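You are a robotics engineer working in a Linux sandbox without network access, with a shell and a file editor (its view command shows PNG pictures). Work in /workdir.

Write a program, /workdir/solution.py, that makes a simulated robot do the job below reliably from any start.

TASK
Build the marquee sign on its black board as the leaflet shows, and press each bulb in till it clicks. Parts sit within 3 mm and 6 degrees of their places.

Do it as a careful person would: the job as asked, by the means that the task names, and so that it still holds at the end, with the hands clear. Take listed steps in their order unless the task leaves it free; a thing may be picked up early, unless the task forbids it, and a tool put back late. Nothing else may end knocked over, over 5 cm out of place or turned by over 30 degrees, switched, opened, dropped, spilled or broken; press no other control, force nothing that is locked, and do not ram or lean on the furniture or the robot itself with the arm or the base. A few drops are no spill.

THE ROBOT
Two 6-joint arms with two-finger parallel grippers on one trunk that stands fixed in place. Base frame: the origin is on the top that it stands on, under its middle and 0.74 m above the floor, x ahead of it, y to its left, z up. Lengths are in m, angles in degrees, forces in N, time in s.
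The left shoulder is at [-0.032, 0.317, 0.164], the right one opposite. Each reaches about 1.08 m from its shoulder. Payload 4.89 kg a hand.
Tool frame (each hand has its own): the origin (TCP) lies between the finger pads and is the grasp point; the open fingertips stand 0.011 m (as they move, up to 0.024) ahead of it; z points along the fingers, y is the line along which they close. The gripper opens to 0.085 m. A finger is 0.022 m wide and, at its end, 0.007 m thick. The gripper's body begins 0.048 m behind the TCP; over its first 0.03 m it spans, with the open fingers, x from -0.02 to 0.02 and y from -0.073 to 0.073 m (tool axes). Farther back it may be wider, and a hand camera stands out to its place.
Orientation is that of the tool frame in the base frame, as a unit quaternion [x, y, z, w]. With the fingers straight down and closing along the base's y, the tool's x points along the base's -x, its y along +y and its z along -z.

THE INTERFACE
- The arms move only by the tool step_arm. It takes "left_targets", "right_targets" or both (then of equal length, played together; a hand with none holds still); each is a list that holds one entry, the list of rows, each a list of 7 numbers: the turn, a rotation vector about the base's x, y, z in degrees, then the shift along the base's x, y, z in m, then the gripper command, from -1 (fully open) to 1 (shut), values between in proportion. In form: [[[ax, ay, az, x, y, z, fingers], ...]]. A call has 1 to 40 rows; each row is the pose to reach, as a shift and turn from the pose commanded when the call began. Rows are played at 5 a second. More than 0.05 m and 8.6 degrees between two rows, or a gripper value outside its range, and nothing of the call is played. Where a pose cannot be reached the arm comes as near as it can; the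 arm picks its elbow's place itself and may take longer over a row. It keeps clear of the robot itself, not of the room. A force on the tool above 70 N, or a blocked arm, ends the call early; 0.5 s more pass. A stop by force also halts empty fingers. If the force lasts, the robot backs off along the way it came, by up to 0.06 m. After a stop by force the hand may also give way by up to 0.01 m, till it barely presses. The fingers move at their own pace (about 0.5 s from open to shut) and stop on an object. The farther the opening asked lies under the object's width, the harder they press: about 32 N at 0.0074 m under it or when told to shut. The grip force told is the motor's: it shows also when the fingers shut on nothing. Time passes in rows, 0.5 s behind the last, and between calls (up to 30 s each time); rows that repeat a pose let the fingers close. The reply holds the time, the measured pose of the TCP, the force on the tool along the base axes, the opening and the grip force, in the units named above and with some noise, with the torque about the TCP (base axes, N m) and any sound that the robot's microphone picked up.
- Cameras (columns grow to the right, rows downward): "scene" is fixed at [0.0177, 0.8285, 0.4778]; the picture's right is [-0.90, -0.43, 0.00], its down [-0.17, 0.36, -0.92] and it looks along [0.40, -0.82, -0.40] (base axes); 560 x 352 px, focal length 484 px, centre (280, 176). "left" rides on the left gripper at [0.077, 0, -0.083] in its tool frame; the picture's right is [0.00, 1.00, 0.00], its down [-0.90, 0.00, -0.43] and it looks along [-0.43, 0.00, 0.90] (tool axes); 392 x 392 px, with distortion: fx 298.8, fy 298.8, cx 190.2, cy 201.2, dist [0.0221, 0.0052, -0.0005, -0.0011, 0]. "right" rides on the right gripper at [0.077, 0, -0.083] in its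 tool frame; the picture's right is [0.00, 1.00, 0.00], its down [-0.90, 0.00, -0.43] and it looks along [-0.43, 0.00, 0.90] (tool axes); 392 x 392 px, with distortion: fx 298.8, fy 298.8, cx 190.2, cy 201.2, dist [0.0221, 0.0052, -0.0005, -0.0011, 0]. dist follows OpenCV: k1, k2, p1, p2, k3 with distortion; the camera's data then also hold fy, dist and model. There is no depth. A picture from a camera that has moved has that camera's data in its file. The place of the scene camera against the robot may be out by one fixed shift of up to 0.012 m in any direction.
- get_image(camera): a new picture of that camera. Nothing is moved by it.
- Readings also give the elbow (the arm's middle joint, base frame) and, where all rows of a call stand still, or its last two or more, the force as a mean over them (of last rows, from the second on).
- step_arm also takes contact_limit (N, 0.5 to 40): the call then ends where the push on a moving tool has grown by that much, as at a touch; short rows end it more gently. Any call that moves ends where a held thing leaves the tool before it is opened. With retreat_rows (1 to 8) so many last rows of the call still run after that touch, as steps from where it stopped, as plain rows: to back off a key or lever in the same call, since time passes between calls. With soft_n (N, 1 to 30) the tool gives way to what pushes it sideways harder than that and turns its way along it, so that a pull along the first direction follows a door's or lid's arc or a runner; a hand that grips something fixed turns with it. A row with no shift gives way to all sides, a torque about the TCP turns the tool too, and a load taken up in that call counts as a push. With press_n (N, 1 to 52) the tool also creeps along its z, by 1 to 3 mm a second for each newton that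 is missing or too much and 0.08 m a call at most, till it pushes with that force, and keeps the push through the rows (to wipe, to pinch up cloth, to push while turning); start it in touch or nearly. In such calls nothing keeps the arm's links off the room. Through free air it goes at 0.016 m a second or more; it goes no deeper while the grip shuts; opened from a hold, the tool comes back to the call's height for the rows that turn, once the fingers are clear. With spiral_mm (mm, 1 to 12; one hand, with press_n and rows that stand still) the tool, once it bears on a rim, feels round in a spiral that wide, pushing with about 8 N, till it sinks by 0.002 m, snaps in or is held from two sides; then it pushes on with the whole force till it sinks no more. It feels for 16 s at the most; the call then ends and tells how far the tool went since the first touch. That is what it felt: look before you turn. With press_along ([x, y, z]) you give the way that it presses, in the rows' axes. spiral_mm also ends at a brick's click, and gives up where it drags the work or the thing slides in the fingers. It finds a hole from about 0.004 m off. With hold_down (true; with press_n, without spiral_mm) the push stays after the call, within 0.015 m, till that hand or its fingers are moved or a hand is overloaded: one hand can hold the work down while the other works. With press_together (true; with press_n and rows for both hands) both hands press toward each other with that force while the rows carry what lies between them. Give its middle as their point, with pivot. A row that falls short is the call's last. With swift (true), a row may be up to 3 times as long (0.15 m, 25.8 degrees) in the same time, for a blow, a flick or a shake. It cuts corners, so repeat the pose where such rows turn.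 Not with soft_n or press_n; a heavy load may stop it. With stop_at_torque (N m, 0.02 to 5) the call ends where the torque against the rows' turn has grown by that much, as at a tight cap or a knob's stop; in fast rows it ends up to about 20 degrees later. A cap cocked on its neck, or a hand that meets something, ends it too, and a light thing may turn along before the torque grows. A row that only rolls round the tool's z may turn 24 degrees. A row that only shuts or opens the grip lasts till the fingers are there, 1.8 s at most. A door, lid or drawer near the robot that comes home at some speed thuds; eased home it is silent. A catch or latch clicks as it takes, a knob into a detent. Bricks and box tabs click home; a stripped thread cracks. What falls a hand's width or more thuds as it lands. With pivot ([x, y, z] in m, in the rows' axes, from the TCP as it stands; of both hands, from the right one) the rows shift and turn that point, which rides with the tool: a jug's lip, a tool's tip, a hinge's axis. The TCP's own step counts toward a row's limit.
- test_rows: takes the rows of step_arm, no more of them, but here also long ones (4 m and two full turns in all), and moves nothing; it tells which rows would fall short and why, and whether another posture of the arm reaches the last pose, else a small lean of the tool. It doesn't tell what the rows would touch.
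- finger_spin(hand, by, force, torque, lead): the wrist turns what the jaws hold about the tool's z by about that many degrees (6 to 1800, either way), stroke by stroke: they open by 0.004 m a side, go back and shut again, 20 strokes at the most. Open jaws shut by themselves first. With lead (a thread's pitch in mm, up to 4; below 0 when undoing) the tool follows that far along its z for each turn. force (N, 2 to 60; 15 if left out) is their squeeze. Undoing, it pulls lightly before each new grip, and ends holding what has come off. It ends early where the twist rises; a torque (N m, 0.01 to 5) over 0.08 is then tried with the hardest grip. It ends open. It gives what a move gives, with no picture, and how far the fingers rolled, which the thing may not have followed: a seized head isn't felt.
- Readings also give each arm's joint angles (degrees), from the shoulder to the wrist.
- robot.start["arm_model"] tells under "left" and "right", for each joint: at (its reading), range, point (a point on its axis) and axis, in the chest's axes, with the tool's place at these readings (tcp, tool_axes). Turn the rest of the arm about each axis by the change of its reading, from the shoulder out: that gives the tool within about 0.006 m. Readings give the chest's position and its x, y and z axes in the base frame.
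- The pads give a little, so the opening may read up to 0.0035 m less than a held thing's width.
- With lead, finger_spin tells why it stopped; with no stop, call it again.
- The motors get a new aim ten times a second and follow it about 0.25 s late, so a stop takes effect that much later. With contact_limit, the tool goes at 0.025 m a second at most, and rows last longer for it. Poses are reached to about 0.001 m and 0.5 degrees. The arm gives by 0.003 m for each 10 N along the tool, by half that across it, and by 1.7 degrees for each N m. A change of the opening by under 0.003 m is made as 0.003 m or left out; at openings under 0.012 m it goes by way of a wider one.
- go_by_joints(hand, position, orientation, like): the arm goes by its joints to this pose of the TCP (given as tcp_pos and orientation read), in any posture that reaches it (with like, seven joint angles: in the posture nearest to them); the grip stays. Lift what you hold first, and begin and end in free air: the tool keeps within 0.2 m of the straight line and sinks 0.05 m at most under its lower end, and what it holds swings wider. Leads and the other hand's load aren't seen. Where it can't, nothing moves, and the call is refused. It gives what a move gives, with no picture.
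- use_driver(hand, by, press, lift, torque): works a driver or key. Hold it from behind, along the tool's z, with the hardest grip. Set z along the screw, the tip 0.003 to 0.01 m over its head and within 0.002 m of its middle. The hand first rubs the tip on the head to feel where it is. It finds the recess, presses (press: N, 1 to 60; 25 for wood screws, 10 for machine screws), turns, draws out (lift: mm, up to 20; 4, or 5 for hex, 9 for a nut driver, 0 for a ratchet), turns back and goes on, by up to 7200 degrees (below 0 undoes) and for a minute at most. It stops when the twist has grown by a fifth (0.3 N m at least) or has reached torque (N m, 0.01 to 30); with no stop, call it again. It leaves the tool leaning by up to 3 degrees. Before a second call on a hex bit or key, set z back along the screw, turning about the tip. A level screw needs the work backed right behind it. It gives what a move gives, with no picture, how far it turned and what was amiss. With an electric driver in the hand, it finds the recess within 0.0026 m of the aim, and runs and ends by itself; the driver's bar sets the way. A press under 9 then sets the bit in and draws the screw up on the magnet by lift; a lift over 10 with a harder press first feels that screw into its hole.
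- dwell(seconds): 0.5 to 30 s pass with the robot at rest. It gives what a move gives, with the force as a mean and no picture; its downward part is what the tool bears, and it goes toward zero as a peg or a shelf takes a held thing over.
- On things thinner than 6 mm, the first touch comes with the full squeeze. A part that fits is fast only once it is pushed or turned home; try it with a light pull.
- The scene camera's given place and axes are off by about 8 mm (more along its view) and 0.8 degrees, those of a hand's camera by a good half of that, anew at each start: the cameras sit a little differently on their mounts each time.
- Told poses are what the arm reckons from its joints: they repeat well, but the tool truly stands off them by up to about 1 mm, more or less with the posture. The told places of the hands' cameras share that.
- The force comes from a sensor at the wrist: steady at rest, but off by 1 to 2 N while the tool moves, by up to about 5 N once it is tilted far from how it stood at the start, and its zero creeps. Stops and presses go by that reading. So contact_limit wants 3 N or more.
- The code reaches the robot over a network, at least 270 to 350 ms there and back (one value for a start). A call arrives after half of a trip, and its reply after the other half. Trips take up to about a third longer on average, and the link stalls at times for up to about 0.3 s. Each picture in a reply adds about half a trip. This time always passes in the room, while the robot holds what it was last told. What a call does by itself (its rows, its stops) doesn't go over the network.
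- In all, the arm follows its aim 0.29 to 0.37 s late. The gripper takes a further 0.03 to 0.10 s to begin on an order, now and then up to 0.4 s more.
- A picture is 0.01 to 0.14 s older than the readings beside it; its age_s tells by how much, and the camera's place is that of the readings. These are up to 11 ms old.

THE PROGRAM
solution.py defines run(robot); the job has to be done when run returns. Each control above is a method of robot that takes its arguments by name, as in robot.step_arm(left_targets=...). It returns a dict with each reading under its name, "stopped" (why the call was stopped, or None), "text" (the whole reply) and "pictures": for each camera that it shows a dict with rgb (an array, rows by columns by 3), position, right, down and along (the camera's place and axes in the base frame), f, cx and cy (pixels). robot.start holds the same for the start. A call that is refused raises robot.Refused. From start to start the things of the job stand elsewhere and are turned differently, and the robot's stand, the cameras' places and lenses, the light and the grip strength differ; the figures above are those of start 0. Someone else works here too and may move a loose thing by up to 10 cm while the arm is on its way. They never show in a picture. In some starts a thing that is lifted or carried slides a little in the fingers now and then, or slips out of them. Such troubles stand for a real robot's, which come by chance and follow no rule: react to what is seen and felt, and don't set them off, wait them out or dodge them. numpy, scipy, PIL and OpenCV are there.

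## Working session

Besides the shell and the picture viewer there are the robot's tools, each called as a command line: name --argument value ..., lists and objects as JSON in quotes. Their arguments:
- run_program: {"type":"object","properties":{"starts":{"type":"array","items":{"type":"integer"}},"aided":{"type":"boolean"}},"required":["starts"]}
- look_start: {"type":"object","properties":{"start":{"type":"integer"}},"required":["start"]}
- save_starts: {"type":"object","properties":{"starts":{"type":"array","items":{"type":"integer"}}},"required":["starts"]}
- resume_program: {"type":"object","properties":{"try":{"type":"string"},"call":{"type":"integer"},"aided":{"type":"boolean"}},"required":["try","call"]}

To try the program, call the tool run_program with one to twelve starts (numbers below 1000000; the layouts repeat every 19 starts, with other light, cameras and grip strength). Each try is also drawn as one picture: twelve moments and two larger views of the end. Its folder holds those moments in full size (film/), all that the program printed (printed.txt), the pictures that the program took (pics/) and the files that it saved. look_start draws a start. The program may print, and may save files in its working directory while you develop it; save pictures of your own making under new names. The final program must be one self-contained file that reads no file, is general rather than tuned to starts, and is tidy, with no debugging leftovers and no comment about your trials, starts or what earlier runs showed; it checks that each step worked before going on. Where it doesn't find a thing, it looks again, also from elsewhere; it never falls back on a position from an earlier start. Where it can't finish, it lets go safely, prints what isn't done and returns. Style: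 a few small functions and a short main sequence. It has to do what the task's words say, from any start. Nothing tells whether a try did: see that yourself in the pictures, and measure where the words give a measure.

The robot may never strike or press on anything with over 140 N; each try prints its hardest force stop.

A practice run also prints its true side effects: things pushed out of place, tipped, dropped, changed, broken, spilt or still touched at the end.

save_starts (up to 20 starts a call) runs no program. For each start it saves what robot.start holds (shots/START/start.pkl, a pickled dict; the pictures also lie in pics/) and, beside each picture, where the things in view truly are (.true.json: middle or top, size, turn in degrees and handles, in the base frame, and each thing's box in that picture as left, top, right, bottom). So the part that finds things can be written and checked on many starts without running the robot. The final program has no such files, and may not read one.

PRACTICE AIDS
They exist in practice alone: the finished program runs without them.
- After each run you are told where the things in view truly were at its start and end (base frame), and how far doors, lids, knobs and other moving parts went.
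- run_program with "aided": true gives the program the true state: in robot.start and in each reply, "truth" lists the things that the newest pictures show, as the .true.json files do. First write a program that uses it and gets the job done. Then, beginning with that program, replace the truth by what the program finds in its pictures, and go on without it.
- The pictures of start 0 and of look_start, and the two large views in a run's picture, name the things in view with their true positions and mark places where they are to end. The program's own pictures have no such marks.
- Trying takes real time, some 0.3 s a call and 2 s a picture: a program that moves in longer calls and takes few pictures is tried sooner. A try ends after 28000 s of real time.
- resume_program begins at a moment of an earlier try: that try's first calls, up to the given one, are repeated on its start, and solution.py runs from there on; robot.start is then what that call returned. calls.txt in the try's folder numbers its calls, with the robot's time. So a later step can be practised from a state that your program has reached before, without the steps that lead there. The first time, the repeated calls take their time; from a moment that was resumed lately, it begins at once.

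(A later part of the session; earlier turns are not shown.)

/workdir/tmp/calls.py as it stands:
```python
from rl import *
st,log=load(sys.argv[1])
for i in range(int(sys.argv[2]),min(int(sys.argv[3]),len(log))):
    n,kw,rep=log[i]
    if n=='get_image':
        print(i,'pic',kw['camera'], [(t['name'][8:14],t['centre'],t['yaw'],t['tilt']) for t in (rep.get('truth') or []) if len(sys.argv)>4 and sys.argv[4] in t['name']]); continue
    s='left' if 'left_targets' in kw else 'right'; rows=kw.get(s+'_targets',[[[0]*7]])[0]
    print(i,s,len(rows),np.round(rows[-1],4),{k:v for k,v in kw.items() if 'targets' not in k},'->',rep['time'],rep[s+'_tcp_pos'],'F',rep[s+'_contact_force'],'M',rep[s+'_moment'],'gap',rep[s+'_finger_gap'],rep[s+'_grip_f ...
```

run_program --starts '[161,162,163,164,165,167,168,169,170,171,172,173]'

```text
start 161: the program ran to its end; ended at 1150 s after 421 calls; force stops 0; side effects: none; picture: runs/029_start161/film.png
truly, at the start (base frame, m): marquee board middle [0.27, 0.131, 0.019], turned 13.0 degrees; marquee letter middle [0.406, 0.392, 0.021], turned -82.0 degrees; marquee letter middle [0.416, 0.568, 0.021], turned -78.0 degrees; globe bulb middle [0.305, -0.066, 0.011], turned 86.0 degrees; globe bulb middle [0.264, -0.184, 0.027], turned -90.0 degrees; globe bulb middle [0.207, -0.279, 0.011], turned 53.0 degrees; globe bulb middle [0.355, -0.071, 0.011], turned 40.0 degrees; globe bulb middle [0.322, -0.184, 0.027], turned -90.0 degrees; globe bulb middle [0.475, -0.29, 0.011], turned 83.0 degrees; globe bulb middle [0.473, -0.045, 0.011], turned 23.0 degrees; globe bulb middle [0.214, -0.102, 0.011], turned 161.0 degrees; globe bulb middle [0.32, -0.287, 0.011], turned 93.0 degrees; globe bulb middle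 [0.438, -0.126, 0.027], turned -90.0 degrees; globe bulb middle [0.523, -0.206, 0.011], turned -20.0 degrees; globe bulb middle [0.438, -0.242, 0.027], turned -90.0 degrees; marquee leaflet middle [0.626, 0.057, 0.133], turned -90.0 degrees
truly, at the end (base frame, m): marquee board middle [0.27, 0.131, 0.019], turned 13.0 degrees; marquee letter middle [0.271, 0.131, 0.026], turned -167.0 degrees; marquee letter middle [0.378, 0.155, 0.026], turned 13.0 degrees; globe bulb middle [0.345, 0.148, 0.046], turned 87.0 degrees; globe bulb middle [0.41, 0.162, 0.046], turned 73.0 degrees; globe bulb middle [0.367, 0.202, 0.046], turned 115.0 degrees; globe bulb middle [0.281, 0.084, 0.046], turned -78.0 degrees; globe bulb middle [0.389, 0.107, 0.046], turned -166.0 degrees; globe bulb middle [0.303, 0.138, 0.046], turned -138.0 degrees; marquee parts board middle [0.321, 0.443, 0.006], turned -82.0 degrees
[241] Trouble: there is no room for the fingers round the bulb.
[417] The sign is built.
cpu 101 calls 421 pics 101

start 162: the program ran to its end; ended at 954 s after 356 calls; force stops 0; side effects: none; picture: runs/029_start162/film.png
truly, at the start (base frame, m): marquee board middle [0.35, 0.07, 0.019], turned -90.0 degrees; marquee letter middle [0.406, 0.35, 0.021], turned -89.0 degrees; marquee letter middle [0.238, 0.318, 0.021], turned 91.0 degrees; marquee letter middle [0.461, 0.529, 0.018], turned 74.0 degrees; globe bulb middle [0.491, -0.16, 0.011], turned -26.0 degrees; globe bulb middle [0.284, -0.126, 0.011], turned 67.0 degrees; globe bulb middle [0.264, -0.292, 0.027], turned -90.0 degrees; globe bulb middle [0.367, -0.129, 0.011], turned -131.0 degrees; globe bulb middle [0.322, -0.234, 0.027], turned -90.0 degrees; globe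 bulb middle [0.298, -0.376, 0.011], turned 98.0 degrees; globe bulb middle [0.38, -0.176, 0.027], turned -90.0 degrees; globe bulb middle [0.38, -0.234, 0.027], turned -90.0 degrees; globe bulb middle [0.38, -0.292, 0.027], turned -90.0 degrees; globe bulb middle [0.461, -0.122, 0.011], turned 150.0 degrees; globe bulb middle [0.525, -0.253, 0.011], turned -35.0 degrees; globe bulb middle [0.438, -0.292, 0.027], turned -90.0 degrees
truly, at the end (base frame, m): marquee board middle [0.35, 0.07, 0.019], turned -90.0 degrees; marquee letter middle [0.35, 0.18, 0.026], turned -90.0 degrees; marquee letter middle [0.35, 0.07, 0.026], turned -90.0 degrees; marquee letter middle [0.35, -0.04, 0.026], turned 90.0 degrees; globe bulb middle [0.35, -0.073, 0.046], turned -1.0 degrees; globe bulb middle [0.398, -0.04, 0.046], turned 60.0 degrees; globe bulb middle [0.397, 0.214, 0.046], turned -19.0 degrees; globe bulb middle [0.302, -0.04, 0.046], turned 123.0 degrees; globe bulb middle [0.323, 0.147, 0.046], turned -69.0 degrees; globe bulb middle [0.302, 0.07, 0.046], turned -164.0 degrees; globe bulb middle [0.399, 0.07, 0.046], turned -94.0 degrees; globe bulb middle [0.303, 0.214, 0.046], turned -26.0 degrees; globe bulb middle [0.377, 0.147, 0.046], turned -19.0 degrees; globe bulb middle [0.35, -0.006, 0.046], turned 180.0 degrees; globe bulb middle [0.35, 0.037, 0.046], turned -10.0 degrees; globe bulb middle [0.35, 0.104, 0.046], turned -29.0 degrees
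[256] Trouble: the fingers did not get hold of the bulb.
[352] The sign is built.
cpu 78 calls 356 pics 92

start 163: the program ran to its end; ended at 1033 s after 386 calls; force stops 0; side effects: none; picture: runs/029_start163/film.png
truly, at the start (base frame, m): marquee board middle [0.35, 0.02, 0.019], turned -90.0 degrees; marquee letter middle [0.426, 0.275, 0.021], turned -91.0 degrees; marquee letter middle [0.221, 0.348, 0.021], turned 8.0 degrees; marquee letter middle [0.402, 0.427, 0.021], turned -139.0 degrees; globe bulb middle [0.236, -0.142, 0.011], turned -66.0 degrees; globe bulb middle [0.264, -0.284, 0.027], turned -90.0 degrees; globe bulb middle [0.264, -0.342, 0.027], turned -90.0 degrees; globe bulb middle [0.322, -0.226, 0.027], turned -90.0 degrees; globe bulb middle [0.322, -0.284, 0.027], turned -90.0 degrees; globe bulb middle [0.322, -0.342, 0.027], turned -90.0 degrees; globe bulb middle [0.275, -0.176, 0.011], turned 84.0 degrees; globe bulb middle [0.513, -0.249, 0.011], turned 157.0 degrees; globe bulb middle [0.302, -0.415, 0.011], turned -139.0 degrees; globe bulb middle [0.46, -0.147, 0.011], turned 76.0 degrees; globe bulb middle [0.236, -0.184, 0.011], turned -89.0 degrees; globe bulb middle [0.438, -0.342, 0.027], turned -90.0 degrees
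truly, at the end (base frame, m): marquee board middle [0.35, 0.02, 0.019], turned -90.0 degrees; marquee letter middle [0.351, 0.13, 0.026], turned -90.0 degrees; marquee letter middle [0.35, 0.02, 0.026], turned -90.0 degrees; marquee letter middle [0.35, -0.09, 0.026], turned -90.0 degrees; globe bulb middle [0.399, -0.09, 0.046], turned 165.0 degrees; globe bulb middle [0.323, 0.097, 0.046], turned -62.0 degrees; globe bulb middle [0.397, 0.164, 0.046], turned -8.0 degrees; globe bulb middle [0.399, 0.02, 0.046], turned -68.0 degrees; globe bulb middle [0.35, 0.054, 0.046], turned -67.0 degrees; globe bulb middle [0.377, 0.097, 0.046], turned -69.0 degrees; globe bulb middle [0.35, -0.123, 0.046], turned 41.0 degrees; globe bulb middle [0.35, -0.056, 0.046], turned 165.0 degrees; globe bulb middle [0.302, 0.02, 0.046], turned -180.0 degrees; globe bulb middle [0.35, -0.013, 0.046], turned 76.0 degrees; globe bulb middle [0.301, -0.09, 0.046], turned 107.0 degrees; globe bulb middle [0.303, 0.164, 0.046], turned 11.0 degrees
[329] Trouble: there is no room for the fingers round the bulb.
[382] The sign is built.
cpu 86 calls 386 pics 98

start 164: the program ran to its end; ended at 1044 s after 394 calls; force stops 0; side effects: none; picture: runs/029_start164/film.png
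truly, at the start (base frame, m): marquee board middle [0.276, 0.069, 0.019], turned 11.0 degrees; marquee letter middle [0.412, 0.269, 0.021], turned -94.0 degrees; marquee letter middle [0.162, 0.28, 0.017], turned -163.0 degrees; marquee letter middle [0.476, 0.416, 0.021], turned -154.0 degrees; globe bulb middle [0.225, -0.162, 0.011], turned 55.0 degrees; globe bulb middle [0.264, -0.284, 0.027], turned -90.0 degrees; globe bulb middle [0.264, -0.342, 0.027], turned -90.0 degrees; globe bulb middle [0.296, -0.134, 0.011], turned 37.0 degrees; globe bulb middle [0.271, -0.173, 0.011], turned 69.0 degrees; globe bulb middle [0.29, -0.416, 0.011], turned 152.0 degrees; globe bulb middle [0.38, -0.226, 0.027], turned -90.0 degrees; globe bulb middle [0.446, -0.154, 0.011], turned 176.0 degrees; globe bulb middle [0.429, -0.407, 0.011], turned -135.0 degrees; globe bulb middle [0.438, -0.226, 0.027], turned -90.0 degrees; globe bulb middle [0.438, -0.284, 0.027], turned -90.0 degrees; globe bulb middle [0.438, -0.342, 0.027], turned -90.0 degrees
truly, at the end (base frame, m): marquee board middle [0.276, 0.069, 0.019], turned 11.0 degrees; marquee letter middle [0.168, 0.048, 0.026], turned 11.0 degrees; marquee letter middle [0.276, 0.069, 0.026], turned -170.0 degrees; marquee letter middle [0.385, 0.089, 0.026], turned -169.0 degrees; globe bulb middle [0.393, 0.042, 0.046], turned 55.0 degrees; globe bulb middle [0.144, -0.004, 0.046], turned -125.0 degrees; globe bulb middle [0.126, 0.089, 0.046], turned -59.0 degrees; globe bulb middle [0.351, 0.083, 0.046], turned 115.0 degrees; globe bulb middle [0.417, 0.096, 0.046], turned 84.0 degrees; globe bulb middle [0.285, 0.021, 0.046], turned -169.0 degrees; globe bulb middle [0.267, 0.117, 0.046], turned -141.0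 degrees; globe bulb middle [0.309, 0.075, 0.046], turned -154.0 degrees; globe bulb middle [0.375, 0.137, 0.046], turned 131.0 degrees; globe bulb middle [0.243, 0.063, 0.046], turned -85.0 degrees; globe bulb middle [0.206, 0.028, 0.046], turned -85.0 degrees; globe bulb middle [0.196, 0.081, 0.046], turned -63.0 degrees
[390] The sign is built.
cpu 76 calls 394 pics 111

start 165: the program ran to its end; ended at 1019 s after 373 calls; force stops 0; side effects: none; picture: runs/029_start165/film.png
truly, at the start (base frame, m): marquee board middle [0.261, -0.013, 0.019], turned 21.0 degrees; marquee letter middle [0.419, 0.235, 0.021], turned -89.0 degrees; marquee letter middle [0.201, 0.238, 0.021], turned 144.0 degrees; globe bulb middle [0.264, -0.276, 0.027], turned -90.0 degrees; globe bulb middle [0.38, -0.276, 0.027], turned 120.0 degrees; globe bulb middle [0.264, -0.392, 0.027], turned -90.0 degrees; globe bulb middle [0.251, -0.209, 0.011], turned -178.0 degrees; globe bulb middle [0.213, -0.294, 0.011], turned 160.0 degrees; globe bulb middle [0.41, -0.44, 0.011], turned 105.0 degrees; globe bulb middle [0.489, -0.355, 0.011], turned -175.0 degrees; globe bulb middle [0.342, -0.196, 0.011], turned 19.0 degrees; globe bulb middle [0.306, -0.45, 0.011], turned -119.0 degrees; globe bulb middle [0.428, -0.214, 0.011], turned 62.0 degrees; globe bulb middle [0.297, -0.191, 0.011], turned 82.0 degrees; globe bulb middle [0.564, -0.379, 0.011], turned 114.0 degrees; marquee leaflet middle [0.6, -0.07, 0.133], turned -93.0 degrees
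truly, at the end (base frame, m): marquee board middle [0.261, -0.013, 0.019], turned 21.0 degrees; marquee letter middle [0.159, -0.054, 0.026], turned 22.0 degrees; marquee letter middle [0.261, -0.013, 0.026], turned -158.0 degrees; marquee letter middle [0.364, 0.027, 0.026], turned -159.0 degrees; globe bulb middle [0.145, -0.109, 0.046], turned -85.0 degrees; globe bulb middle [0.18, -0.016, 0.046], turned 131.0 degrees; globe bulb middle [0.11, -0.022, 0.046], turned 120.0 degrees; globe bulb middle [0.23, -0.025, 0.046], turned 111.0 degrees; globe bulb middle [0.332, 0.015, 0.046], turned 96.0 degrees; globe bulb middle [0.381, -0.018, 0.046], turned 172.0 degrees; globe bulb middle [0.346, 0.072, 0.046], turned -139.0 degrees; globe bulb middle [0.243, 0.032, 0.046], turned 159.0 degrees; globe bulb middle [0.292, -0.001, 0.046], turned 158.0 degrees; globe bulb middle [0.395, 0.039, 0.046], turned 173.0 degrees; globe bulb middle [0.2, -0.066, 0.046], turned 113.0 degrees; globe bulb middle [0.279, -0.058, 0.046], turned -175.0 degrees
[65] Trouble: the green letter is no longer where it was.
[369] The sign is built.
cpu 95 calls 373 pics 95

start 167: the program ran to its end; ended at 860 s after 326 calls; force stops 0; side effects: none; picture: runs/029_start167/film.png
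truly, at the start (base frame, m): marquee board middle [0.286, -0.023, 0.019], turned 17.0 degrees; marquee letter middle [0.317, 0.204, 0.021], turned -70.0 degrees; marquee letter middle [0.124, 0.231, 0.017], turned -56.0 degrees; marquee letter middle [0.304, 0.395, 0.021], turned 8.0 degrees; globe bulb middle [0.423, -0.202, 0.011], turned 173.0 degrees; globe bulb middle [0.249, -0.399, 0.027], turned -91.0 degrees; globe bulb middle [0.487, -0.255, 0.011], turned -12.0 degrees; globe bulb middle [0.307, -0.4, 0.027], turned -91.0 degrees; globe bulb middle [0.486, -0.207, 0.011], turned -39.0 degrees; globe bulb middle [0.372, -0.23, 0.011], turned 94.0 degrees; globe bulb middle [0.365, -0.401, 0.027], turned -91.0 degrees; globe bulb middle [0.425, -0.286, 0.027], turned -91.0 degrees; globe bulb middle [0.424, -0.344, 0.027], turned -91.0 degrees; globe bulb middle [0.423, -0.402, 0.027], turned -91.0 degrees; marquee leaflet middle [0.613, -0.12, 0.133], turned -89.0 degrees; marquee fittings board middle [0.336, -0.343, 0.009], turned -91.0 degrees
truly, at the end (base frame, m): marquee board middle [0.286, -0.023, 0.019], turned 17.0 degrees; marquee letter middle [0.181, -0.056, 0.026], turned 17.0 degrees; marquee letter middle [0.286, -0.022, 0.026], turned 17.0 degrees; marquee letter middle [0.391, 0.011, 0.026], turned 17.0 degrees; globe bulb middle [0.135, -0.021, 0.046], turned 105.0 degrees; globe bulb middle [0.487, -0.255, 0.011], turned -12.0 degrees; globe bulb middle [0.359, 0.0, 0.046], turned 122.0 degrees; globe bulb middle [0.205, -0.02, 0.046], turned -81.0 degrees; globe bulb middle [0.487, -0.208, 0.011], turned -34.0 degrees; globe bulb middle [0.376, 0.056, 0.046], turned 92.0 degrees; marquee fittings board middle [0.336, -0.343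, 0.009], turned -91.0 degrees; marquee parts board middle [0.307, 0.311, 0.006], turned -94.0 degrees; marquee leaflet middle [0.613, -0.12, 0.133], turned -89.0 degrees
[31] Trouble: the orange letter is no longer where it was.
[265] Trouble: the bulb did not click.
[307] Trouble: there is no room to put the bulb.
[308] Trouble: there is no room to put the bulb.
[309] Trouble: there is no room to put the bulb.
[310] Trouble: there is no room to put the bulb.
[311] Trouble: there is no room to put the bulb.
[312] Trouble: there is no room to put the bulb.
[313] Trouble: there is no room to put the bulb.
[314] Trouble: there is no room to put the bulb.
[314] Not done, as one step failed again and again: 0 letters and 2 bulbs are left.
cpu 71 calls 326 pics 81

start 168: the program ran to its end; ended at 990 s after 361 calls; force stops 0; side effects: none; picture: runs/029_start168/film.png
truly, at the start (base frame, m): marquee board middle [0.35, -0.03, 0.019], turned -90.0 degrees; marquee letter middle [0.396, 0.254, 0.021], turned 173.0 degrees; marquee letter middle [0.219, 0.286, 0.021], turned -66.0 degrees; marquee letter middle [0.463, 0.421, 0.018], turned 64.0 degrees; globe bulb middle [0.209, -0.291, 0.011], turned 141.0 degrees; globe bulb middle [0.227, -0.226, 0.011], turned -132.0 degrees; globe bulb middle [0.264, -0.392, 0.027], turned -90.0 degrees; globe bulb middle [0.322, -0.276, 0.027], turned -90.0 degrees; globe bulb middle [0.476, -0.216, 0.011], turned -114.0 degrees; globe bulb middle [0.322, -0.392, 0.027], turned -90.0 degrees; globe bulb middle [0.525, -0.304, 0.011], turned 163.0 degrees; globe bulb middle [0.531, -0.372, 0.011], turned 174.0 degrees; globe bulb middle [0.44, -0.465, 0.011], turned 127.0 degrees; globe bulb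 middle [0.438, -0.276, 0.027], turned -90.0 degrees; globe bulb middle [0.438, -0.334, 0.027], turned -90.0 degrees; globe bulb middle [0.438, -0.392, 0.027], turned -90.0 degrees
truly, at the end (base frame, m): marquee board middle [0.35, -0.03, 0.019], turned -90.0 degrees; marquee letter middle [0.35, 0.08, 0.026], turned -90.0 degrees; marquee letter middle [0.35, -0.03, 0.026], turned -90.0 degrees; marquee letter middle [0.35, -0.14, 0.026], turned 90.0 degrees; globe bulb middle [0.35, -0.173, 0.046], turned 75.0 degrees; globe bulb middle [0.399, -0.14, 0.046], turned 152.0 degrees; globe bulb middle [0.397, 0.114, 0.046], turned -8.0 degrees; globe bulb middle [0.303, 0.114, 0.046], turned -69.0 degrees; globe bulb middle [0.302, -0.03, 0.046], turned -105.0 degrees; globe bulb middle [0.323, 0.047, 0.046], turned -66.0 degrees; globe bulb middle [0.302, -0.14, 0.046], turned -168.0 degrees; globe bulb middle [0.35, -0.063, 0.046], turned -90.0 degrees; globe bulb middle [0.35, -0.107, 0.046], turned -165.0 degrees; globe bulb middle [0.377, 0.047, 0.046], turned -77.0 degrees; globe bulb middle [0.35, 0.004, 0.046], turned -43.0 degrees; globe bulb middle [0.399, -0.03, 0.046], turned -44.0 degrees
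[357] The sign is built.
cpu 93 calls 361 pics 89

start 169: the program ran to its end; ended at 1013 s after 372 calls; force stops 0; side effects: none; picture: runs/029_start169/film.png
truly, at the start (base frame, m): marquee board middle [0.277, 0.061, 0.019], turned -175.0 degrees; marquee letter middle [0.383, 0.265, 0.018], turned -6.0 degrees; marquee letter middle [0.238, 0.384, 0.021], turned -28.0 degrees; marquee letter middle [0.432, 0.441, 0.021], turned 9.0 degrees; globe bulb middle [0.223, -0.128, 0.011], turned 76.0 degrees; globe bulb middle [0.278, -0.114, 0.011], turned -178.0 degrees; globe bulb middle [0.264, -0.292, 0.027], turned -90.0 degrees; globe bulb middle [0.322, -0.176, 0.027], turned -90.0 degrees; globe bulb middle [0.322, -0.234, 0.027], turned -90.0 degrees; globe bulb middle [0.39, -0.375, 0.011], turned 83.0 degrees; globe bulb middle [0.338, -0.114, 0.011], turned -169.0 degrees; globe bulb middle [0.191, -0.096, 0.011], turned 151.0 degrees; globe bulb middle [0.494, -0.33, 0.011], turned 141.0 degrees; globe bulb middle [0.431, -0.101, 0.011], turned 2.0 degrees; globe bulb middle [0.506, -0.176, 0.011], turned -28.0 degrees; globe bulb middle [0.335, -0.375, 0.011], turned -131.0 degrees
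truly, at the end (base frame, m): marquee board middle [0.277, 0.061, 0.019], turned -175.0 degrees; marquee letter middle [0.387, 0.07, 0.026], turned -176.0 degrees; marquee letter middle [0.277, 0.062, 0.026], turned -176.0 degrees; marquee letter middle [0.167, 0.053, 0.026], turned -176.0 degrees; globe bulb middle [0.163, 0.101, 0.046], turned 161.0 degrees; globe bulb middle [0.244, 0.059, 0.046], turned 18.0 degrees; globe bulb middle [0.424, 0.026, 0.046], turned -42.0 degrees; globe bulb middle [0.416, 0.12, 0.046], turned -51.0 degrees; globe bulb middle [0.355, 0.041, 0.046], turned -44.0 degrees; globe bulb middle [0.273, 0.11, 0.046], turned -180.0 degrees; globe bulb middle [0.171, 0.004, 0.046], turned -161.0 degrees; globe bulb middle [0.351, 0.094, 0.046], turned -176.0 degrees; globe bulb middle [0.201, 0.055, 0.046], turned 140.0 degrees; globe bulb middle [0.281, 0.013, 0.046], turned -41.0 degrees; globe bulb middle [0.31, 0.064, 0.046], turned -26.0 degrees; marquee parts board middle [0.339, 0.404, 0.006], turned -89.0 degrees
[367] The sign is built.
cpu 66 calls 372 pics 90

start 170: the program ran to its end; ended at 1235 s after 433 calls; force stops 0; side effects: none; picture: runs/029_start170/film.png
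truly, at the start (base frame, m): marquee board middle [0.318, -0.007, 0.019], turned 87.0 degrees; marquee letter middle [0.364, 0.252, 0.021], turned -94.0 degrees; marquee letter middle [0.21, 0.263, 0.021], turned -94.0 degrees; marquee letter middle [0.311, 0.429, 0.021], turned 27.0 degrees; globe bulb middle [0.225, -0.225, 0.011], turned 67.0 degrees; globe bulb middle [0.162, -0.2, 0.011], turned 118.0 degrees; globe bulb middle [0.383, -0.225, 0.011], turned 165.0 degrees; globe bulb middle [0.155, -0.24, 0.011], turned 111.0 degrees; globe bulb middle [0.272, -0.392, 0.027], turned -90.0 degrees; globe bulb middle [0.458, -0.261, 0.011], turned -94.0 degrees; globe bulb middle [0.296, -0.228, 0.011], turned 131.0 degrees; globe bulb middle [0.387, -0.454, 0.011], turned 133.0 degrees; globe bulb middle [0.479, -0.328, 0.011], turned -54.0 degrees; globe bulb middle [0.388, -0.334, 0.027], turned -90.0 degrees; globe bulb middle [0.388, -0.392, 0.027], turned -90.0 degrees; marquee leaflet middle [0.564, -0.016, 0.133], turned -89.0 degrees
truly, at the end (base frame, m): marquee board middle [0.318, -0.007, 0.019], turned 87.0 degrees; marquee letter middle [0.312, -0.117, 0.026], turned 86.0 degrees; marquee letter middle [0.318, -0.006, 0.026], turned -93.0 degrees; marquee letter middle [0.324, 0.103, 0.026], turned 87.0 degrees; globe bulb middle [0.326, 0.136, 0.046], turned -169.0 degrees; globe bulb middle [0.367, -0.01, 0.046], turned 89.0 degrees; globe bulb middle [0.263, -0.147, 0.046], turned -99.0 degrees; globe bulb middle [0.276, 0.106, 0.046], turned -154.0 degrees; globe bulb middle [0.373, 0.1, 0.046], turned -76.0 degrees; globe bulb middle [0.341, -0.085, 0.046], turned -87.0 degrees; globe bulb middle [0.27, -0.004, 0.046], turned -169.0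 degrees; globe bulb middle [0.32, 0.027, 0.046], turned 86.0 degrees; globe bulb middle [0.322, 0.069, 0.046], turned 17.0 degrees; globe bulb middle [0.316, -0.04, 0.046], turned 176.0 degrees; globe bulb middle [0.287, -0.082, 0.046], turned -69.0 degrees; globe bulb middle [0.357, -0.153, 0.046], turned -61.0 degrees
[429] The sign is built.
cpu 108 calls 433 pics 100

start 171: the program ran to its end; ended at 746 s after 302 calls; force stops 0; side effects: none; picture: runs/029_start171/film.png
truly, at the start (base frame, m): marquee board middle [0.279, -0.029, 0.019], turned -123.0 degrees; marquee letter middle [0.429, 0.253, 0.021], turned -92.0 degrees; marquee letter middle [0.2, 0.309, 0.019], turned -15.0 degrees; globe bulb middle [0.245, -0.274, 0.027], turned -89.0 degrees; globe bulb middle [0.246, -0.332, 0.027], turned -89.0 degrees; globe bulb middle [0.247, -0.39, 0.027], turned -89.0 degrees; globe bulb middle [0.303, -0.273, 0.027], turned -89.0 degrees; globe bulb middle [0.304, -0.331, 0.027], turned -89.0 degrees; globe bulb middle [0.304, -0.389, 0.027], turned -89.0 degrees; globe bulb middle [0.361, -0.273, 0.027], turned -89.0 degrees; globe bulb middle [0.362, -0.331, 0.027], turned -89.0 degrees; globe bulb middle [0.362, -0.389, 0.027], turned -89.0 degrees; globe bulb middle [0.419, -0.272, 0.027], turned -89.0 degrees; globe bulb middle [0.487, -0.249, 0.011], turned -167.0 degrees; globe bulb middle [0.42, -0.388, 0.027], turned -89.0 degrees; marquee leaflet middle [0.618, -0.046, 0.133], turned -90.0 degrees
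truly, at the end (base frame, m): marquee board middle [0.279, -0.029, 0.019], turned -123.0 degrees; marquee letter middle [0.339, 0.063, 0.026], turned -123.0 degrees; marquee letter middle [0.279, -0.029, 0.026], turned -123.0 degrees; marquee letter middle [0.22, -0.122, 0.026], turned 57.0 degrees; globe bulb middle [0.179, -0.095, 0.046], turned -80.0 degrees; globe bulb middle [0.343, 0.021, 0.046], turned -80.0 degrees; globe bulb middle [0.396, 0.067, 0.046], turned -12.0 degrees; globe bulb middle [0.261, -0.148, 0.046], turned -87.0 degrees; globe bulb middle [0.297, -0.001, 0.046], turned -72.0 degrees; globe bulb middle [0.261, -0.057, 0.046], turned -72.0 degrees; globe bulb middle [0.298, 0.05, 0.046], turned -53.0 degrees; globe bulb middle [0.238, -0.003, 0.046], turned -54.0 degrees; globe bulb middle [0.317, 0.117, 0.046], turned -54.0 degrees; globe bulb middle [0.32, -0.055, 0.046], turned -69.0 degrees; globe bulb middle [0.202, -0.15, 0.046], turned -152.0 degrees; globe bulb middle [0.238, -0.093, 0.046], turned -46.0 degrees
[297] The sign is built.
cpu 41 calls 302 pics 79

start 172: the program ran to its end; ended at 1153 s after 429 calls; force stops 0; side effects: none; picture: runs/029_start172/film.png
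truly, at the start (base frame, m): marquee board middle [0.233, -0.022, 0.019], turned -101.0 degrees; marquee letter middle [0.434, 0.153, 0.017], turned 179.0 degrees; marquee letter middle [0.221, 0.281, 0.021], turned -159.0 degrees; marquee letter middle [0.482, 0.423, 0.018], turned 61.0 degrees; globe bulb middle [0.559, -0.279, 0.011], turned 154.0 degrees; globe bulb middle [0.264, -0.392, 0.027], turned -90.0 degrees; globe bulb middle [0.448, -0.215, 0.011], turned -169.0 degrees; globe bulb middle [0.506, -0.35, 0.011], turned 157.0 degrees; globe bulb middle [0.322, -0.392, 0.027], turned -90.0 degrees; globe bulb middle [0.38, -0.276, 0.027], turned -90.0 degrees; globe bulb middle [0.38, -0.334, 0.027], turned -90.0 degrees; globe bulb middle [0.38, -0.392, 0.027], turned -90.0 degrees; globe bulb middle [0.438, -0.276, 0.027], turned -90.0 degrees; globe bulb middle [0.321, -0.276, 0.027], turned 26.0 degrees; globe bulb middle [0.48, -0.419, 0.011], turned 168.0 degrees; marquee leaflet middle [0.62, 0.006, 0.133], turned -91.0 degrees
truly, at the end (base frame, m): marquee board middle [0.233, -0.022, 0.019], turned -101.0 degrees; marquee letter middle [0.255, 0.087, 0.026], turned -101.0 degrees; marquee letter middle [0.233, -0.022, 0.026], turned 78.0 degrees; marquee letter middle [0.212, -0.13, 0.026], turned 79.0 degrees; globe bulb middle [0.164, -0.12, 0.046], turned 123.0 degrees; globe bulb middle [0.205, -0.162, 0.046], turned 21.0 degrees; globe bulb middle [0.307, 0.11, 0.046], turned -3.0 degrees; globe bulb middle [0.227, -0.055, 0.046], turned 139.0 degrees; globe bulb middle [0.219, -0.097, 0.046], turned -116.0 degrees; globe bulb middle [0.222, 0.059, 0.046], turned -80.0 degrees; globe bulb middle [0.275, 0.048, 0.046], turned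 -31.0 degrees; globe bulb middle [0.281, -0.031, 0.046], turned -28.0 degrees; globe bulb middle [0.215, 0.128, 0.046], turned -20.0 degrees; globe bulb middle [0.186, -0.012, 0.046], turned -16.0 degrees; globe bulb middle [0.24, 0.011, 0.046], turned 44.0 degrees; globe bulb middle [0.26, -0.139, 0.046], turned -11.0 degrees
[295] Trouble: the stem did not find its post.
[425] The sign is built.
cpu 80 calls 429 pics 110

start 173: the program ran to its end; ended at 959 s after 353 calls; force stops 0; side effects: none; picture: runs/029_start173/film.png
truly, at the start (base frame, m): marquee board middle [0.281, 0.115, 0.019], turned -7.0 degrees; marquee letter middle [0.407, 0.354, 0.021], turned 94.0 degrees; marquee letter middle [0.247, 0.451, 0.021], turned 13.0 degrees; marquee letter middle [0.451, 0.514, 0.021], turned -156.0 degrees; globe bulb middle [0.22, -0.106, 0.011], turned -32.0 degrees; globe bulb middle [0.332, -0.045, 0.011], turned 96.0 degrees; globe bulb middle [0.264, -0.242, 0.027], turned -90.0 degrees; globe bulb middle [0.472, -0.073, 0.011], turned -119.0 degrees; globe bulb middle [0.291, -0.079, 0.011], turned -130.0 degrees; globe bulb middle [0.322, -0.242, 0.027], turned -90.0 degrees; globe bulb middle [0.22, -0.062, 0.011], turned 178.0 degrees; globe bulb middle [0.407, -0.05, 0.011], turned -137.0 degrees; globe bulb middle [0.38, -0.242, 0.027], turned -90.0 degrees; globe bulb middle [0.438, -0.126, 0.027], turned -90.0 degrees; globe bulb middle [0.482, -0.167, 0.011], turned 156.0 degrees; globe bulb middle [0.438, -0.242, 0.027], turned -90.0 degrees
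truly, at the end (base frame, m): marquee board middle [0.281, 0.115, 0.019], turned -7.0 degrees; marquee letter middle [0.172, 0.127, 0.026], turned -7.0 degrees; marquee letter middle [0.281, 0.114, 0.026], turned -7.0 degrees; marquee letter middle [0.39, 0.102, 0.026], turned -6.0 degrees; globe bulb middle [0.385, 0.054, 0.046], turned -130.0 degrees; globe bulb middle [0.286, 0.163, 0.046], turned 99.0 degrees; globe bulb middle [0.248, 0.119, 0.046], turned -83.0 degrees; globe bulb middle [0.275, 0.067, 0.046], turned 128.0 degrees; globe bulb middle [0.396, 0.15, 0.046], turned -155.0 degrees; globe bulb middle [0.133, 0.085, 0.046], turned -102.0 degrees; globe bulb middle [0.357, 0.106, 0.046], turned 98.0 degrees; globe bulb middle [0.314, 0.111, 0.046], turned 2.0 degrees; globe bulb middle [0.202, 0.097, 0.046], turned -17.0 degrees; globe bulb middle [0.144, 0.178, 0.046], turned -58.0 degrees; globe bulb middle [0.423, 0.098, 0.046], turned -100.0 degrees; globe bulb middle [0.208, 0.151, 0.046], turned 3.0 degrees
[349] The sign is built.
cpu 71 calls 353 pics 88
```

```bash
cd /workdir/tmp; tail -42 ../runs/029_start167/trace.txt | cut -c1-150 | grep -v "recover\|lay_down" | head -30; python3 calls.py 029_start167 298 326 | cut -c1-190; grep -B32 -A5 "Trouble" ../runs/029_start172/trace.txt | cut -c1-130
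```

```text
[282] let_go [ 0.3973 -0.3149  0.0291] [-32.5  82.4  -1.7] gap 0.0421
[286]    track rack share 0.99 n 138 moved [-0.1  0.7 -0.5] [0. 0. 0.]
[286] take bulb right ease 0.0047 w 0.0256 sp 0.012 at [ 0.3989 -0.3149  0.0301] [-28.8  82.    0. ] known 3
[288]    take bulb share 0.86 n 73 moved [ 0.2 -0.5 -0.1] [ 0.  -0.2 -0.9]
[293]    look_past bulb share 0.77 n 56 moved [ 0.1 -0.3 -1.3] [-1.3 -0.2  0. ]
[293]    look_past board share 0.79 n 174 moved [-0.8 -0.1 -0.1] [-0.1  0.1 -0. ]
[295]    look_past bulb share 0.69 n 57 moved [ 0.1 -0.3  0.2] [ 0.8  0.  -0. ]
[295]    look_past board share 0.77 n 117 moved [0.4 0.1 0.2] [-0.   0.1 -0. ]
[297]    press 12  from 9.3 to 4.6 lateral [-0.7 -0.4] gap 0.0253 clicked False
[298]    stop:  | heard snap
[298]    press 19  from 4.6 to 0.2 lateral [-0.3 -0.1] gap 0.0253 clicked True
[298] let_go [0.3768 0.0563 0.0553] [ 2.3 -0.5 -0.1] gap 0.0253
[300] set_bulb 10
[302]    track rack share 0.94 n 54 moved [-0.7 -1.9 -0. ] [-0.   0.   0.2]
[302] take bulb right ease 0.0045 w 0.0260 sp 0.012 at [ 0.4819 -0.2139  0.0122] [-128.5   82.     0. ] known 2
[304]    take bulb share 0.88 n 71 moved [-0.  -0.1 -0.1] [-0.2  0.1 -0.3]
[307] Trouble: there is no room to put the bulb.
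[308] Trouble: there is no room to put the bulb.
[309] Trouble: there is no room to put the bulb.
[310] Trouble: there is no room to put the bulb.
[311] Trouble: there is no room to put the bulb.
[312] Trouble: there is no room to put the bulb.
[313] Trouble: there is no room to put the bulb.
[314] Trouble: there is no room to put the bulb.
[314] Not done, as one step failed again and again: 0 letters and 2 bulbs are left.
[320] let_go [ 0.4803 -0.2141  0.0114] [176.9  76.1 -53.5] gap 0.0248
298 right 4 [0.     0.     0.     0.     0.     0.     0.1694] {} -> 781.2 [0.3637, 0.0557, 0.0684] F [-0.4, 0.6, 1.5] M [-0.06, 0.07, -0.03] gap 0.0352 0.2  
299 right 2 [ 0.      0.      0.     -0.0203 -0.001   0.0285  0.1694] {} -> 782.5 [0.3441, 0.055, 0.0888] F [0.3, 0.3, 0.8] M [-0.03, 0.11, -0.02] gap 0.0357 0.0  
300 right 24 [  61.467    38.1525 -109.3119    0.1207   -0.2977    0.0359   -1.    ] {} -> 791.2 [0.465, -0.2428, 0.1256] F [-1.0, 0.4, 0.8] M [-0.07, -0.11, -0.07] gap 0.0851 0.1  
301 pic right []
302 right 6 [12.722  -6.8896  3.3593  0.0019 -0.0011 -0.064   0.1059] {} -> 796.5 [0.4664, -0.2438, 0.0618] F [-1.0, -0.3, 1.4] M [-0.04, -0.07, -0.03] gap 0.038 0.1  
303 pic right []
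304 right 18 [-0.3161  0.2785 -0.2248  0.0134  0.0258 -0.0347  0.1059] {'contact_limit': 5} -> 801.5 [0.4805, -0.2182, 0.0263] F [-1.2, -0.2, 1.4] M [-0.05, -0.09, -0.06] gap 0.038 0.1  
305 right 4 [0. 0. 0. 0. 0. 0. 1.] {} -> 803.4 [0.4805, -0.2182, 0.0262] F [-1.0, -0.4, 1.2] M [-0.02, -0.08, -0.04] gap 0.0248 32.7  
306 right 2 [0.   0.   0.   0.   0.   0.03 1.  ] {} -> 804.7 [0.4804, -0.2182, 0.0557] F [-0.8, -0.2, 0.9] M [-0.02, -0.06, -0.05] gap 0.0248 33.3  
307 right 2 [0.   0.   0.   0.   0.   0.03 1.  ] {} -> 806.0 [0.4801, -0.218, 0.0865] F [-0.7, -0.4, 1.1] M [-0.02, -0.04, -0.03] gap 0.0248 32.5  
308 right 2 [0.   0.   0.   0.   0.   0.03 1.  ] {} -> 807.9 [0.48, -0.218, 0.1162] F [-1.0, -0.3, 0.7] M [0.02, -0.09, -0.06] gap 0.0248 33.2  
309 right 2 [0.   0.   0.   0.   0.   0.03 1.  ] {} -> 809.7 [0.4801, -0.218, 0.1466] F [-1.0, -0.2, 1.0] M [-0.02, -0.09, -0.08] gap 0.0248 33.0  
310 right 2 [0.   0.   0.   0.   0.   0.03 1.  ] {} -> 811.5 [0.4802, -0.2178, 0.1761] F [-1.0, 0.0, 0.7] M [-0.02, -0.08, -0.07] gap 0.0248 32.6  
311 right 2 [0.   0.   0.   0.   0.   0.03 1.  ] {} -> 813.3 [0.48, -0.218, 0.2066] F [-0.9, -0.4, 0.8] M [0.01, -0.07, -0.04] gap 0.0248 32.6  
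312 right 2 [0.   0.   0.   0.   0.   0.03 1.  ] {} -> 815.2 [0.4798, -0.2181, 0.236] F [-1.1, -0.3, 0.6] M [0.01, -0.1, -0.09] gap 0.0248 32.8  
313 right 2 [0.   0.   0.   0.   0.   0.03 1.  ] {} -> 817.0 [0.4799, -0.2179, 0.2665] F [-0.8, -0.4, 0.4] M [0.03, -0.08, -0.04] gap 0.0248 32.7  
314 right 2 [0.   0.   0.   0.   0.   0.03 1.  ] {} -> 818.8 [0.48, -0.2183, 0.2963] F [-0.5, 0.0, 1.2] M [-0.06, -0.02, -0.04] gap 0.0248 33.0  
315 right 25 [ 0.      0.      0.      0.      0.     -0.0573  1.    ] {'contact_limit': 4} -> 825.3 [0.4803, -0.2179, 0.2396] F [-1.0, 0.1, 1.6] M [-0.1, -0.05, -0.06] gap 0.0248 32.5  
316 right 25 [-0.0565  0.0918  0.0205 -0.0003 -0.0004 -0.0603  1.    ] {'contact_limit': 4} -> 831.2 [0.4797, -0.2182, 0.1787] F [-0.8, -0.2, 1.6] M [-0.07, -0.03, -0.02] gap 0.0248 32.7  
317 right 25 [-0.0565  0.0918  0.0205  0.0003 -0.0001 -0.0592  1.    ] {'contact_limit': 4} -> 837.1 [0.4802, -0.2185, 0.1192] F [-1.0, -0.4, 1.4] M [-0.04, -0.07, -0.02] gap 0.0248 32.8  
318 right 25 [ 0.      0.      0.     -0.0002  0.0002 -0.0594  1.    ] {'contact_limit': 4} -> 843.0 [0.4807, -0.2186, 0.0606] F [-1.1, -0.6, 1.5] M [-0.02, -0.06, -0.02] gap 0.0248 32.5  
319 right 25 [-0.0565  0.0918  0.0205 -0.0007  0.0003 -0.0606  1.    ] {'contact_limit': 4} -> 846.9 [0.479, -0.2184, 0.0255] F [-1.2, -0.1, 2.2] M [-0.08, -0.11, -0.07] gap 0.0248 32.6 stop
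320 right 4 [0.     0.     0.     0.     0.     0.     0.1812] {} -> 848.8 [0.4791, -0.2183, 0.0256] F [-1.4, -0.1, 1.4] M [-0.06, -0.12, -0.07] gap 0.0347 0.2  
321 right 2 [ 0.      0.      0.     -0.0098 -0.0198  0.0271  0.1812] {} -> 850.1 [0.4692, -0.238, 0.0526] F [-0.7, -0.1, 0.7] M [-0.01, -0.06, -0.04] gap 0.0347 0.0  
322 right 4 [0.     0.     0.     0.     0.     0.0974 0.1812] {} -> 851.8 [0.469, -0.238, 0.1496] F [-0.4, 0.2, 1.0] M [-0.07, -0.01, -0.04] gap 0.0347 0.1  
323 right 19 [-41.4046 -15.0465  87.9131   0.0398  -0.2433   0.1796   0.1812] {} -> 856.6 [0.5094, -0.4813, 0.3299] F [-0.2, 0.2, -0.3] M [-0.03, -0.06, -0.03] gap 0.0347 0.0  
324 left 2 [0.     0.     0.     0.     0.     0.     0.2024] {} -> 857.9 [0.5089, 0.4815, 0.3296] F [0.9, -0.2, -0.2] M [0.02, 0.17, 0.0] gap 0.0345 0.0  
325 left 4 [ 0.0496 -0.2237  0.1785 -0.0001 -0.     -0.0004  0.2024] {} -> 859.7 [0.5089, 0.4815, 0.3296] F [0.7, 0.3, -0.2] M [-0.05, 0.14, -0.01] gap 0.0345 0.1  
[253]    look_past bulb share 0.88 n 56 moved [ 0.7  0.1 -1.6] [ 0.1 -2.7  0. ]
[253]    look_past board share 0.88 n 217 moved [ 1.3 -0.2 -0.1] [ 0.  0. -0.]
[255]    look_past bulb share 0.65 n 55 moved [0.  0.1 0.3] [-0.3  2.5 -0. ]
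[255]    look_past board share 0.84 n 144 moved [-0.1  0.2  0.1] [ 0.1 -0.   0. ]
[257]    press 12  from 10.8 to 7.2 lateral [-0.6  0.8] gap 0.0253 clicked False
[260]    look_past bulb share 0.79 n 55 moved [ 0.2  0.  -0. ] [ 0.1 -2.5 -0. ]
[260]    look_past board share 0.89 n 221 moved [ 0.2 -0.3 -0.2] [ 0.  0. -0.]
[262]    look_past bulb share 0.58 n 56 moved [-0.   0.2 -0.2] [-0.   0.7 -0. ]
[262]    look_past board share 0.84 n 143 moved [-0.1  0.2 -0.4] [ 0. -0. -0.]
[264]    press 12  from 11.6 to 11.4 lateral [ 0.3 -1.9] gap 0.0253 clicked False
[267]    look_past bulb share 0.79 n 56 moved [-0.   0.1  0.1] [-0.1 -0.4 -0. ]
[267]    look_past board share 0.88 n 221 moved [-0.1  0.  -0.1] [ 0.1  0.  -0. ]
[269]    look_past bulb share 0.61 n 56 moved [0.  0.1 0. ] [-0.   0.3  0. ]
[269]    look_past board share 0.83 n 142 moved [ 0.  -0.2 -0.3] [ 0.  0. -0.]
[271]    press 12  from 11.0 to 10.7 lateral [-0.1  1.2] gap 0.0253 clicked False
[274]    look_past bulb share 0.78 n 56 moved [0.  0.  0.4] [-0.1 -0.3 -0. ]
[274]    look_past board share 0.89 n 220 moved [ 0.  -0.  -0.2] [ 0. -0.  0.]
[276]    look_past bulb share 0.68 n 55 moved [-0.   0.1 -0.1] [-0.   0.5 -0. ]
[276]    look_past board share 0.84 n 146 moved [ 0.1  0.1 -0.3] [ 0.  0. -0.]
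[278]    press 12  from 9.9 to 7.4 lateral [0.1 3.3] gap 0.0253 clicked False
[281]    look_past bulb share 0.78 n 56 moved [-0.1  0.   0.1] [-0.1 -0.3 -0. ]
[281]    look_past board share 0.88 n 220 moved [-0.2  0.2 -0.2] [0.1 0.  0. ]
[283]    look_past bulb share 0.69 n 55 moved [ 0.2  0.2 -0. ] [ 0.   0.1 -0. ]
[283]    look_past board share 0.84 n 146 moved [ 0.2 -0.  -0.3] [0. 0. 0.]
[285]    press 12  from 11.8 to 11.6 lateral [ 0.5 -4.8] gap 0.0253 clicked False
[288]    look_past bulb share 0.86 n 57 moved [-0.4  0.1  0.2] [-7.2 -1.  -1.2]
[288]    look_past board share 0.88 n 224 moved [-0.3 -0.2 -0.2] [ 0.  0. -0.]
[290]    look_past bulb share 0.79 n 57 moved [ 0.3 -0.   0. ] [0.1 0.8 0. ]
[290]    look_past board share 0.91 n 188 moved [ 0.3 -0.  -0.2] [ 0.1 -0.   0.1]
[292]    look_past bulb share 0.86 n 58 moved [ 0.3  0.  -0.1] [0.2 1.  0. ]
[292]    look_past board share 0.99 n 135 moved [ 0.2  0.1 -0.3] [ 0.1  0.  -0. ]
[294]    press 12  from 11.8 to 11.7 lateral [1.  5.4] gap 0.0253 clicked False
[295] Trouble: the stem did not find its post.
[295] recover 
[296] lay_down right
[298] let_go [ 0.4118 -0.3632  0.0296] [-119.    82.3    0.8] gap 0.0253
[302]    track board share 0.97 n 356 moved [ 0.5 -0.4  0.4] [ 0. -0.  0.]
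[304]    track rack share 0.99 n 206 moved [-0.2 -0.2 -0.2] [-0.  -0.   0.1]
```

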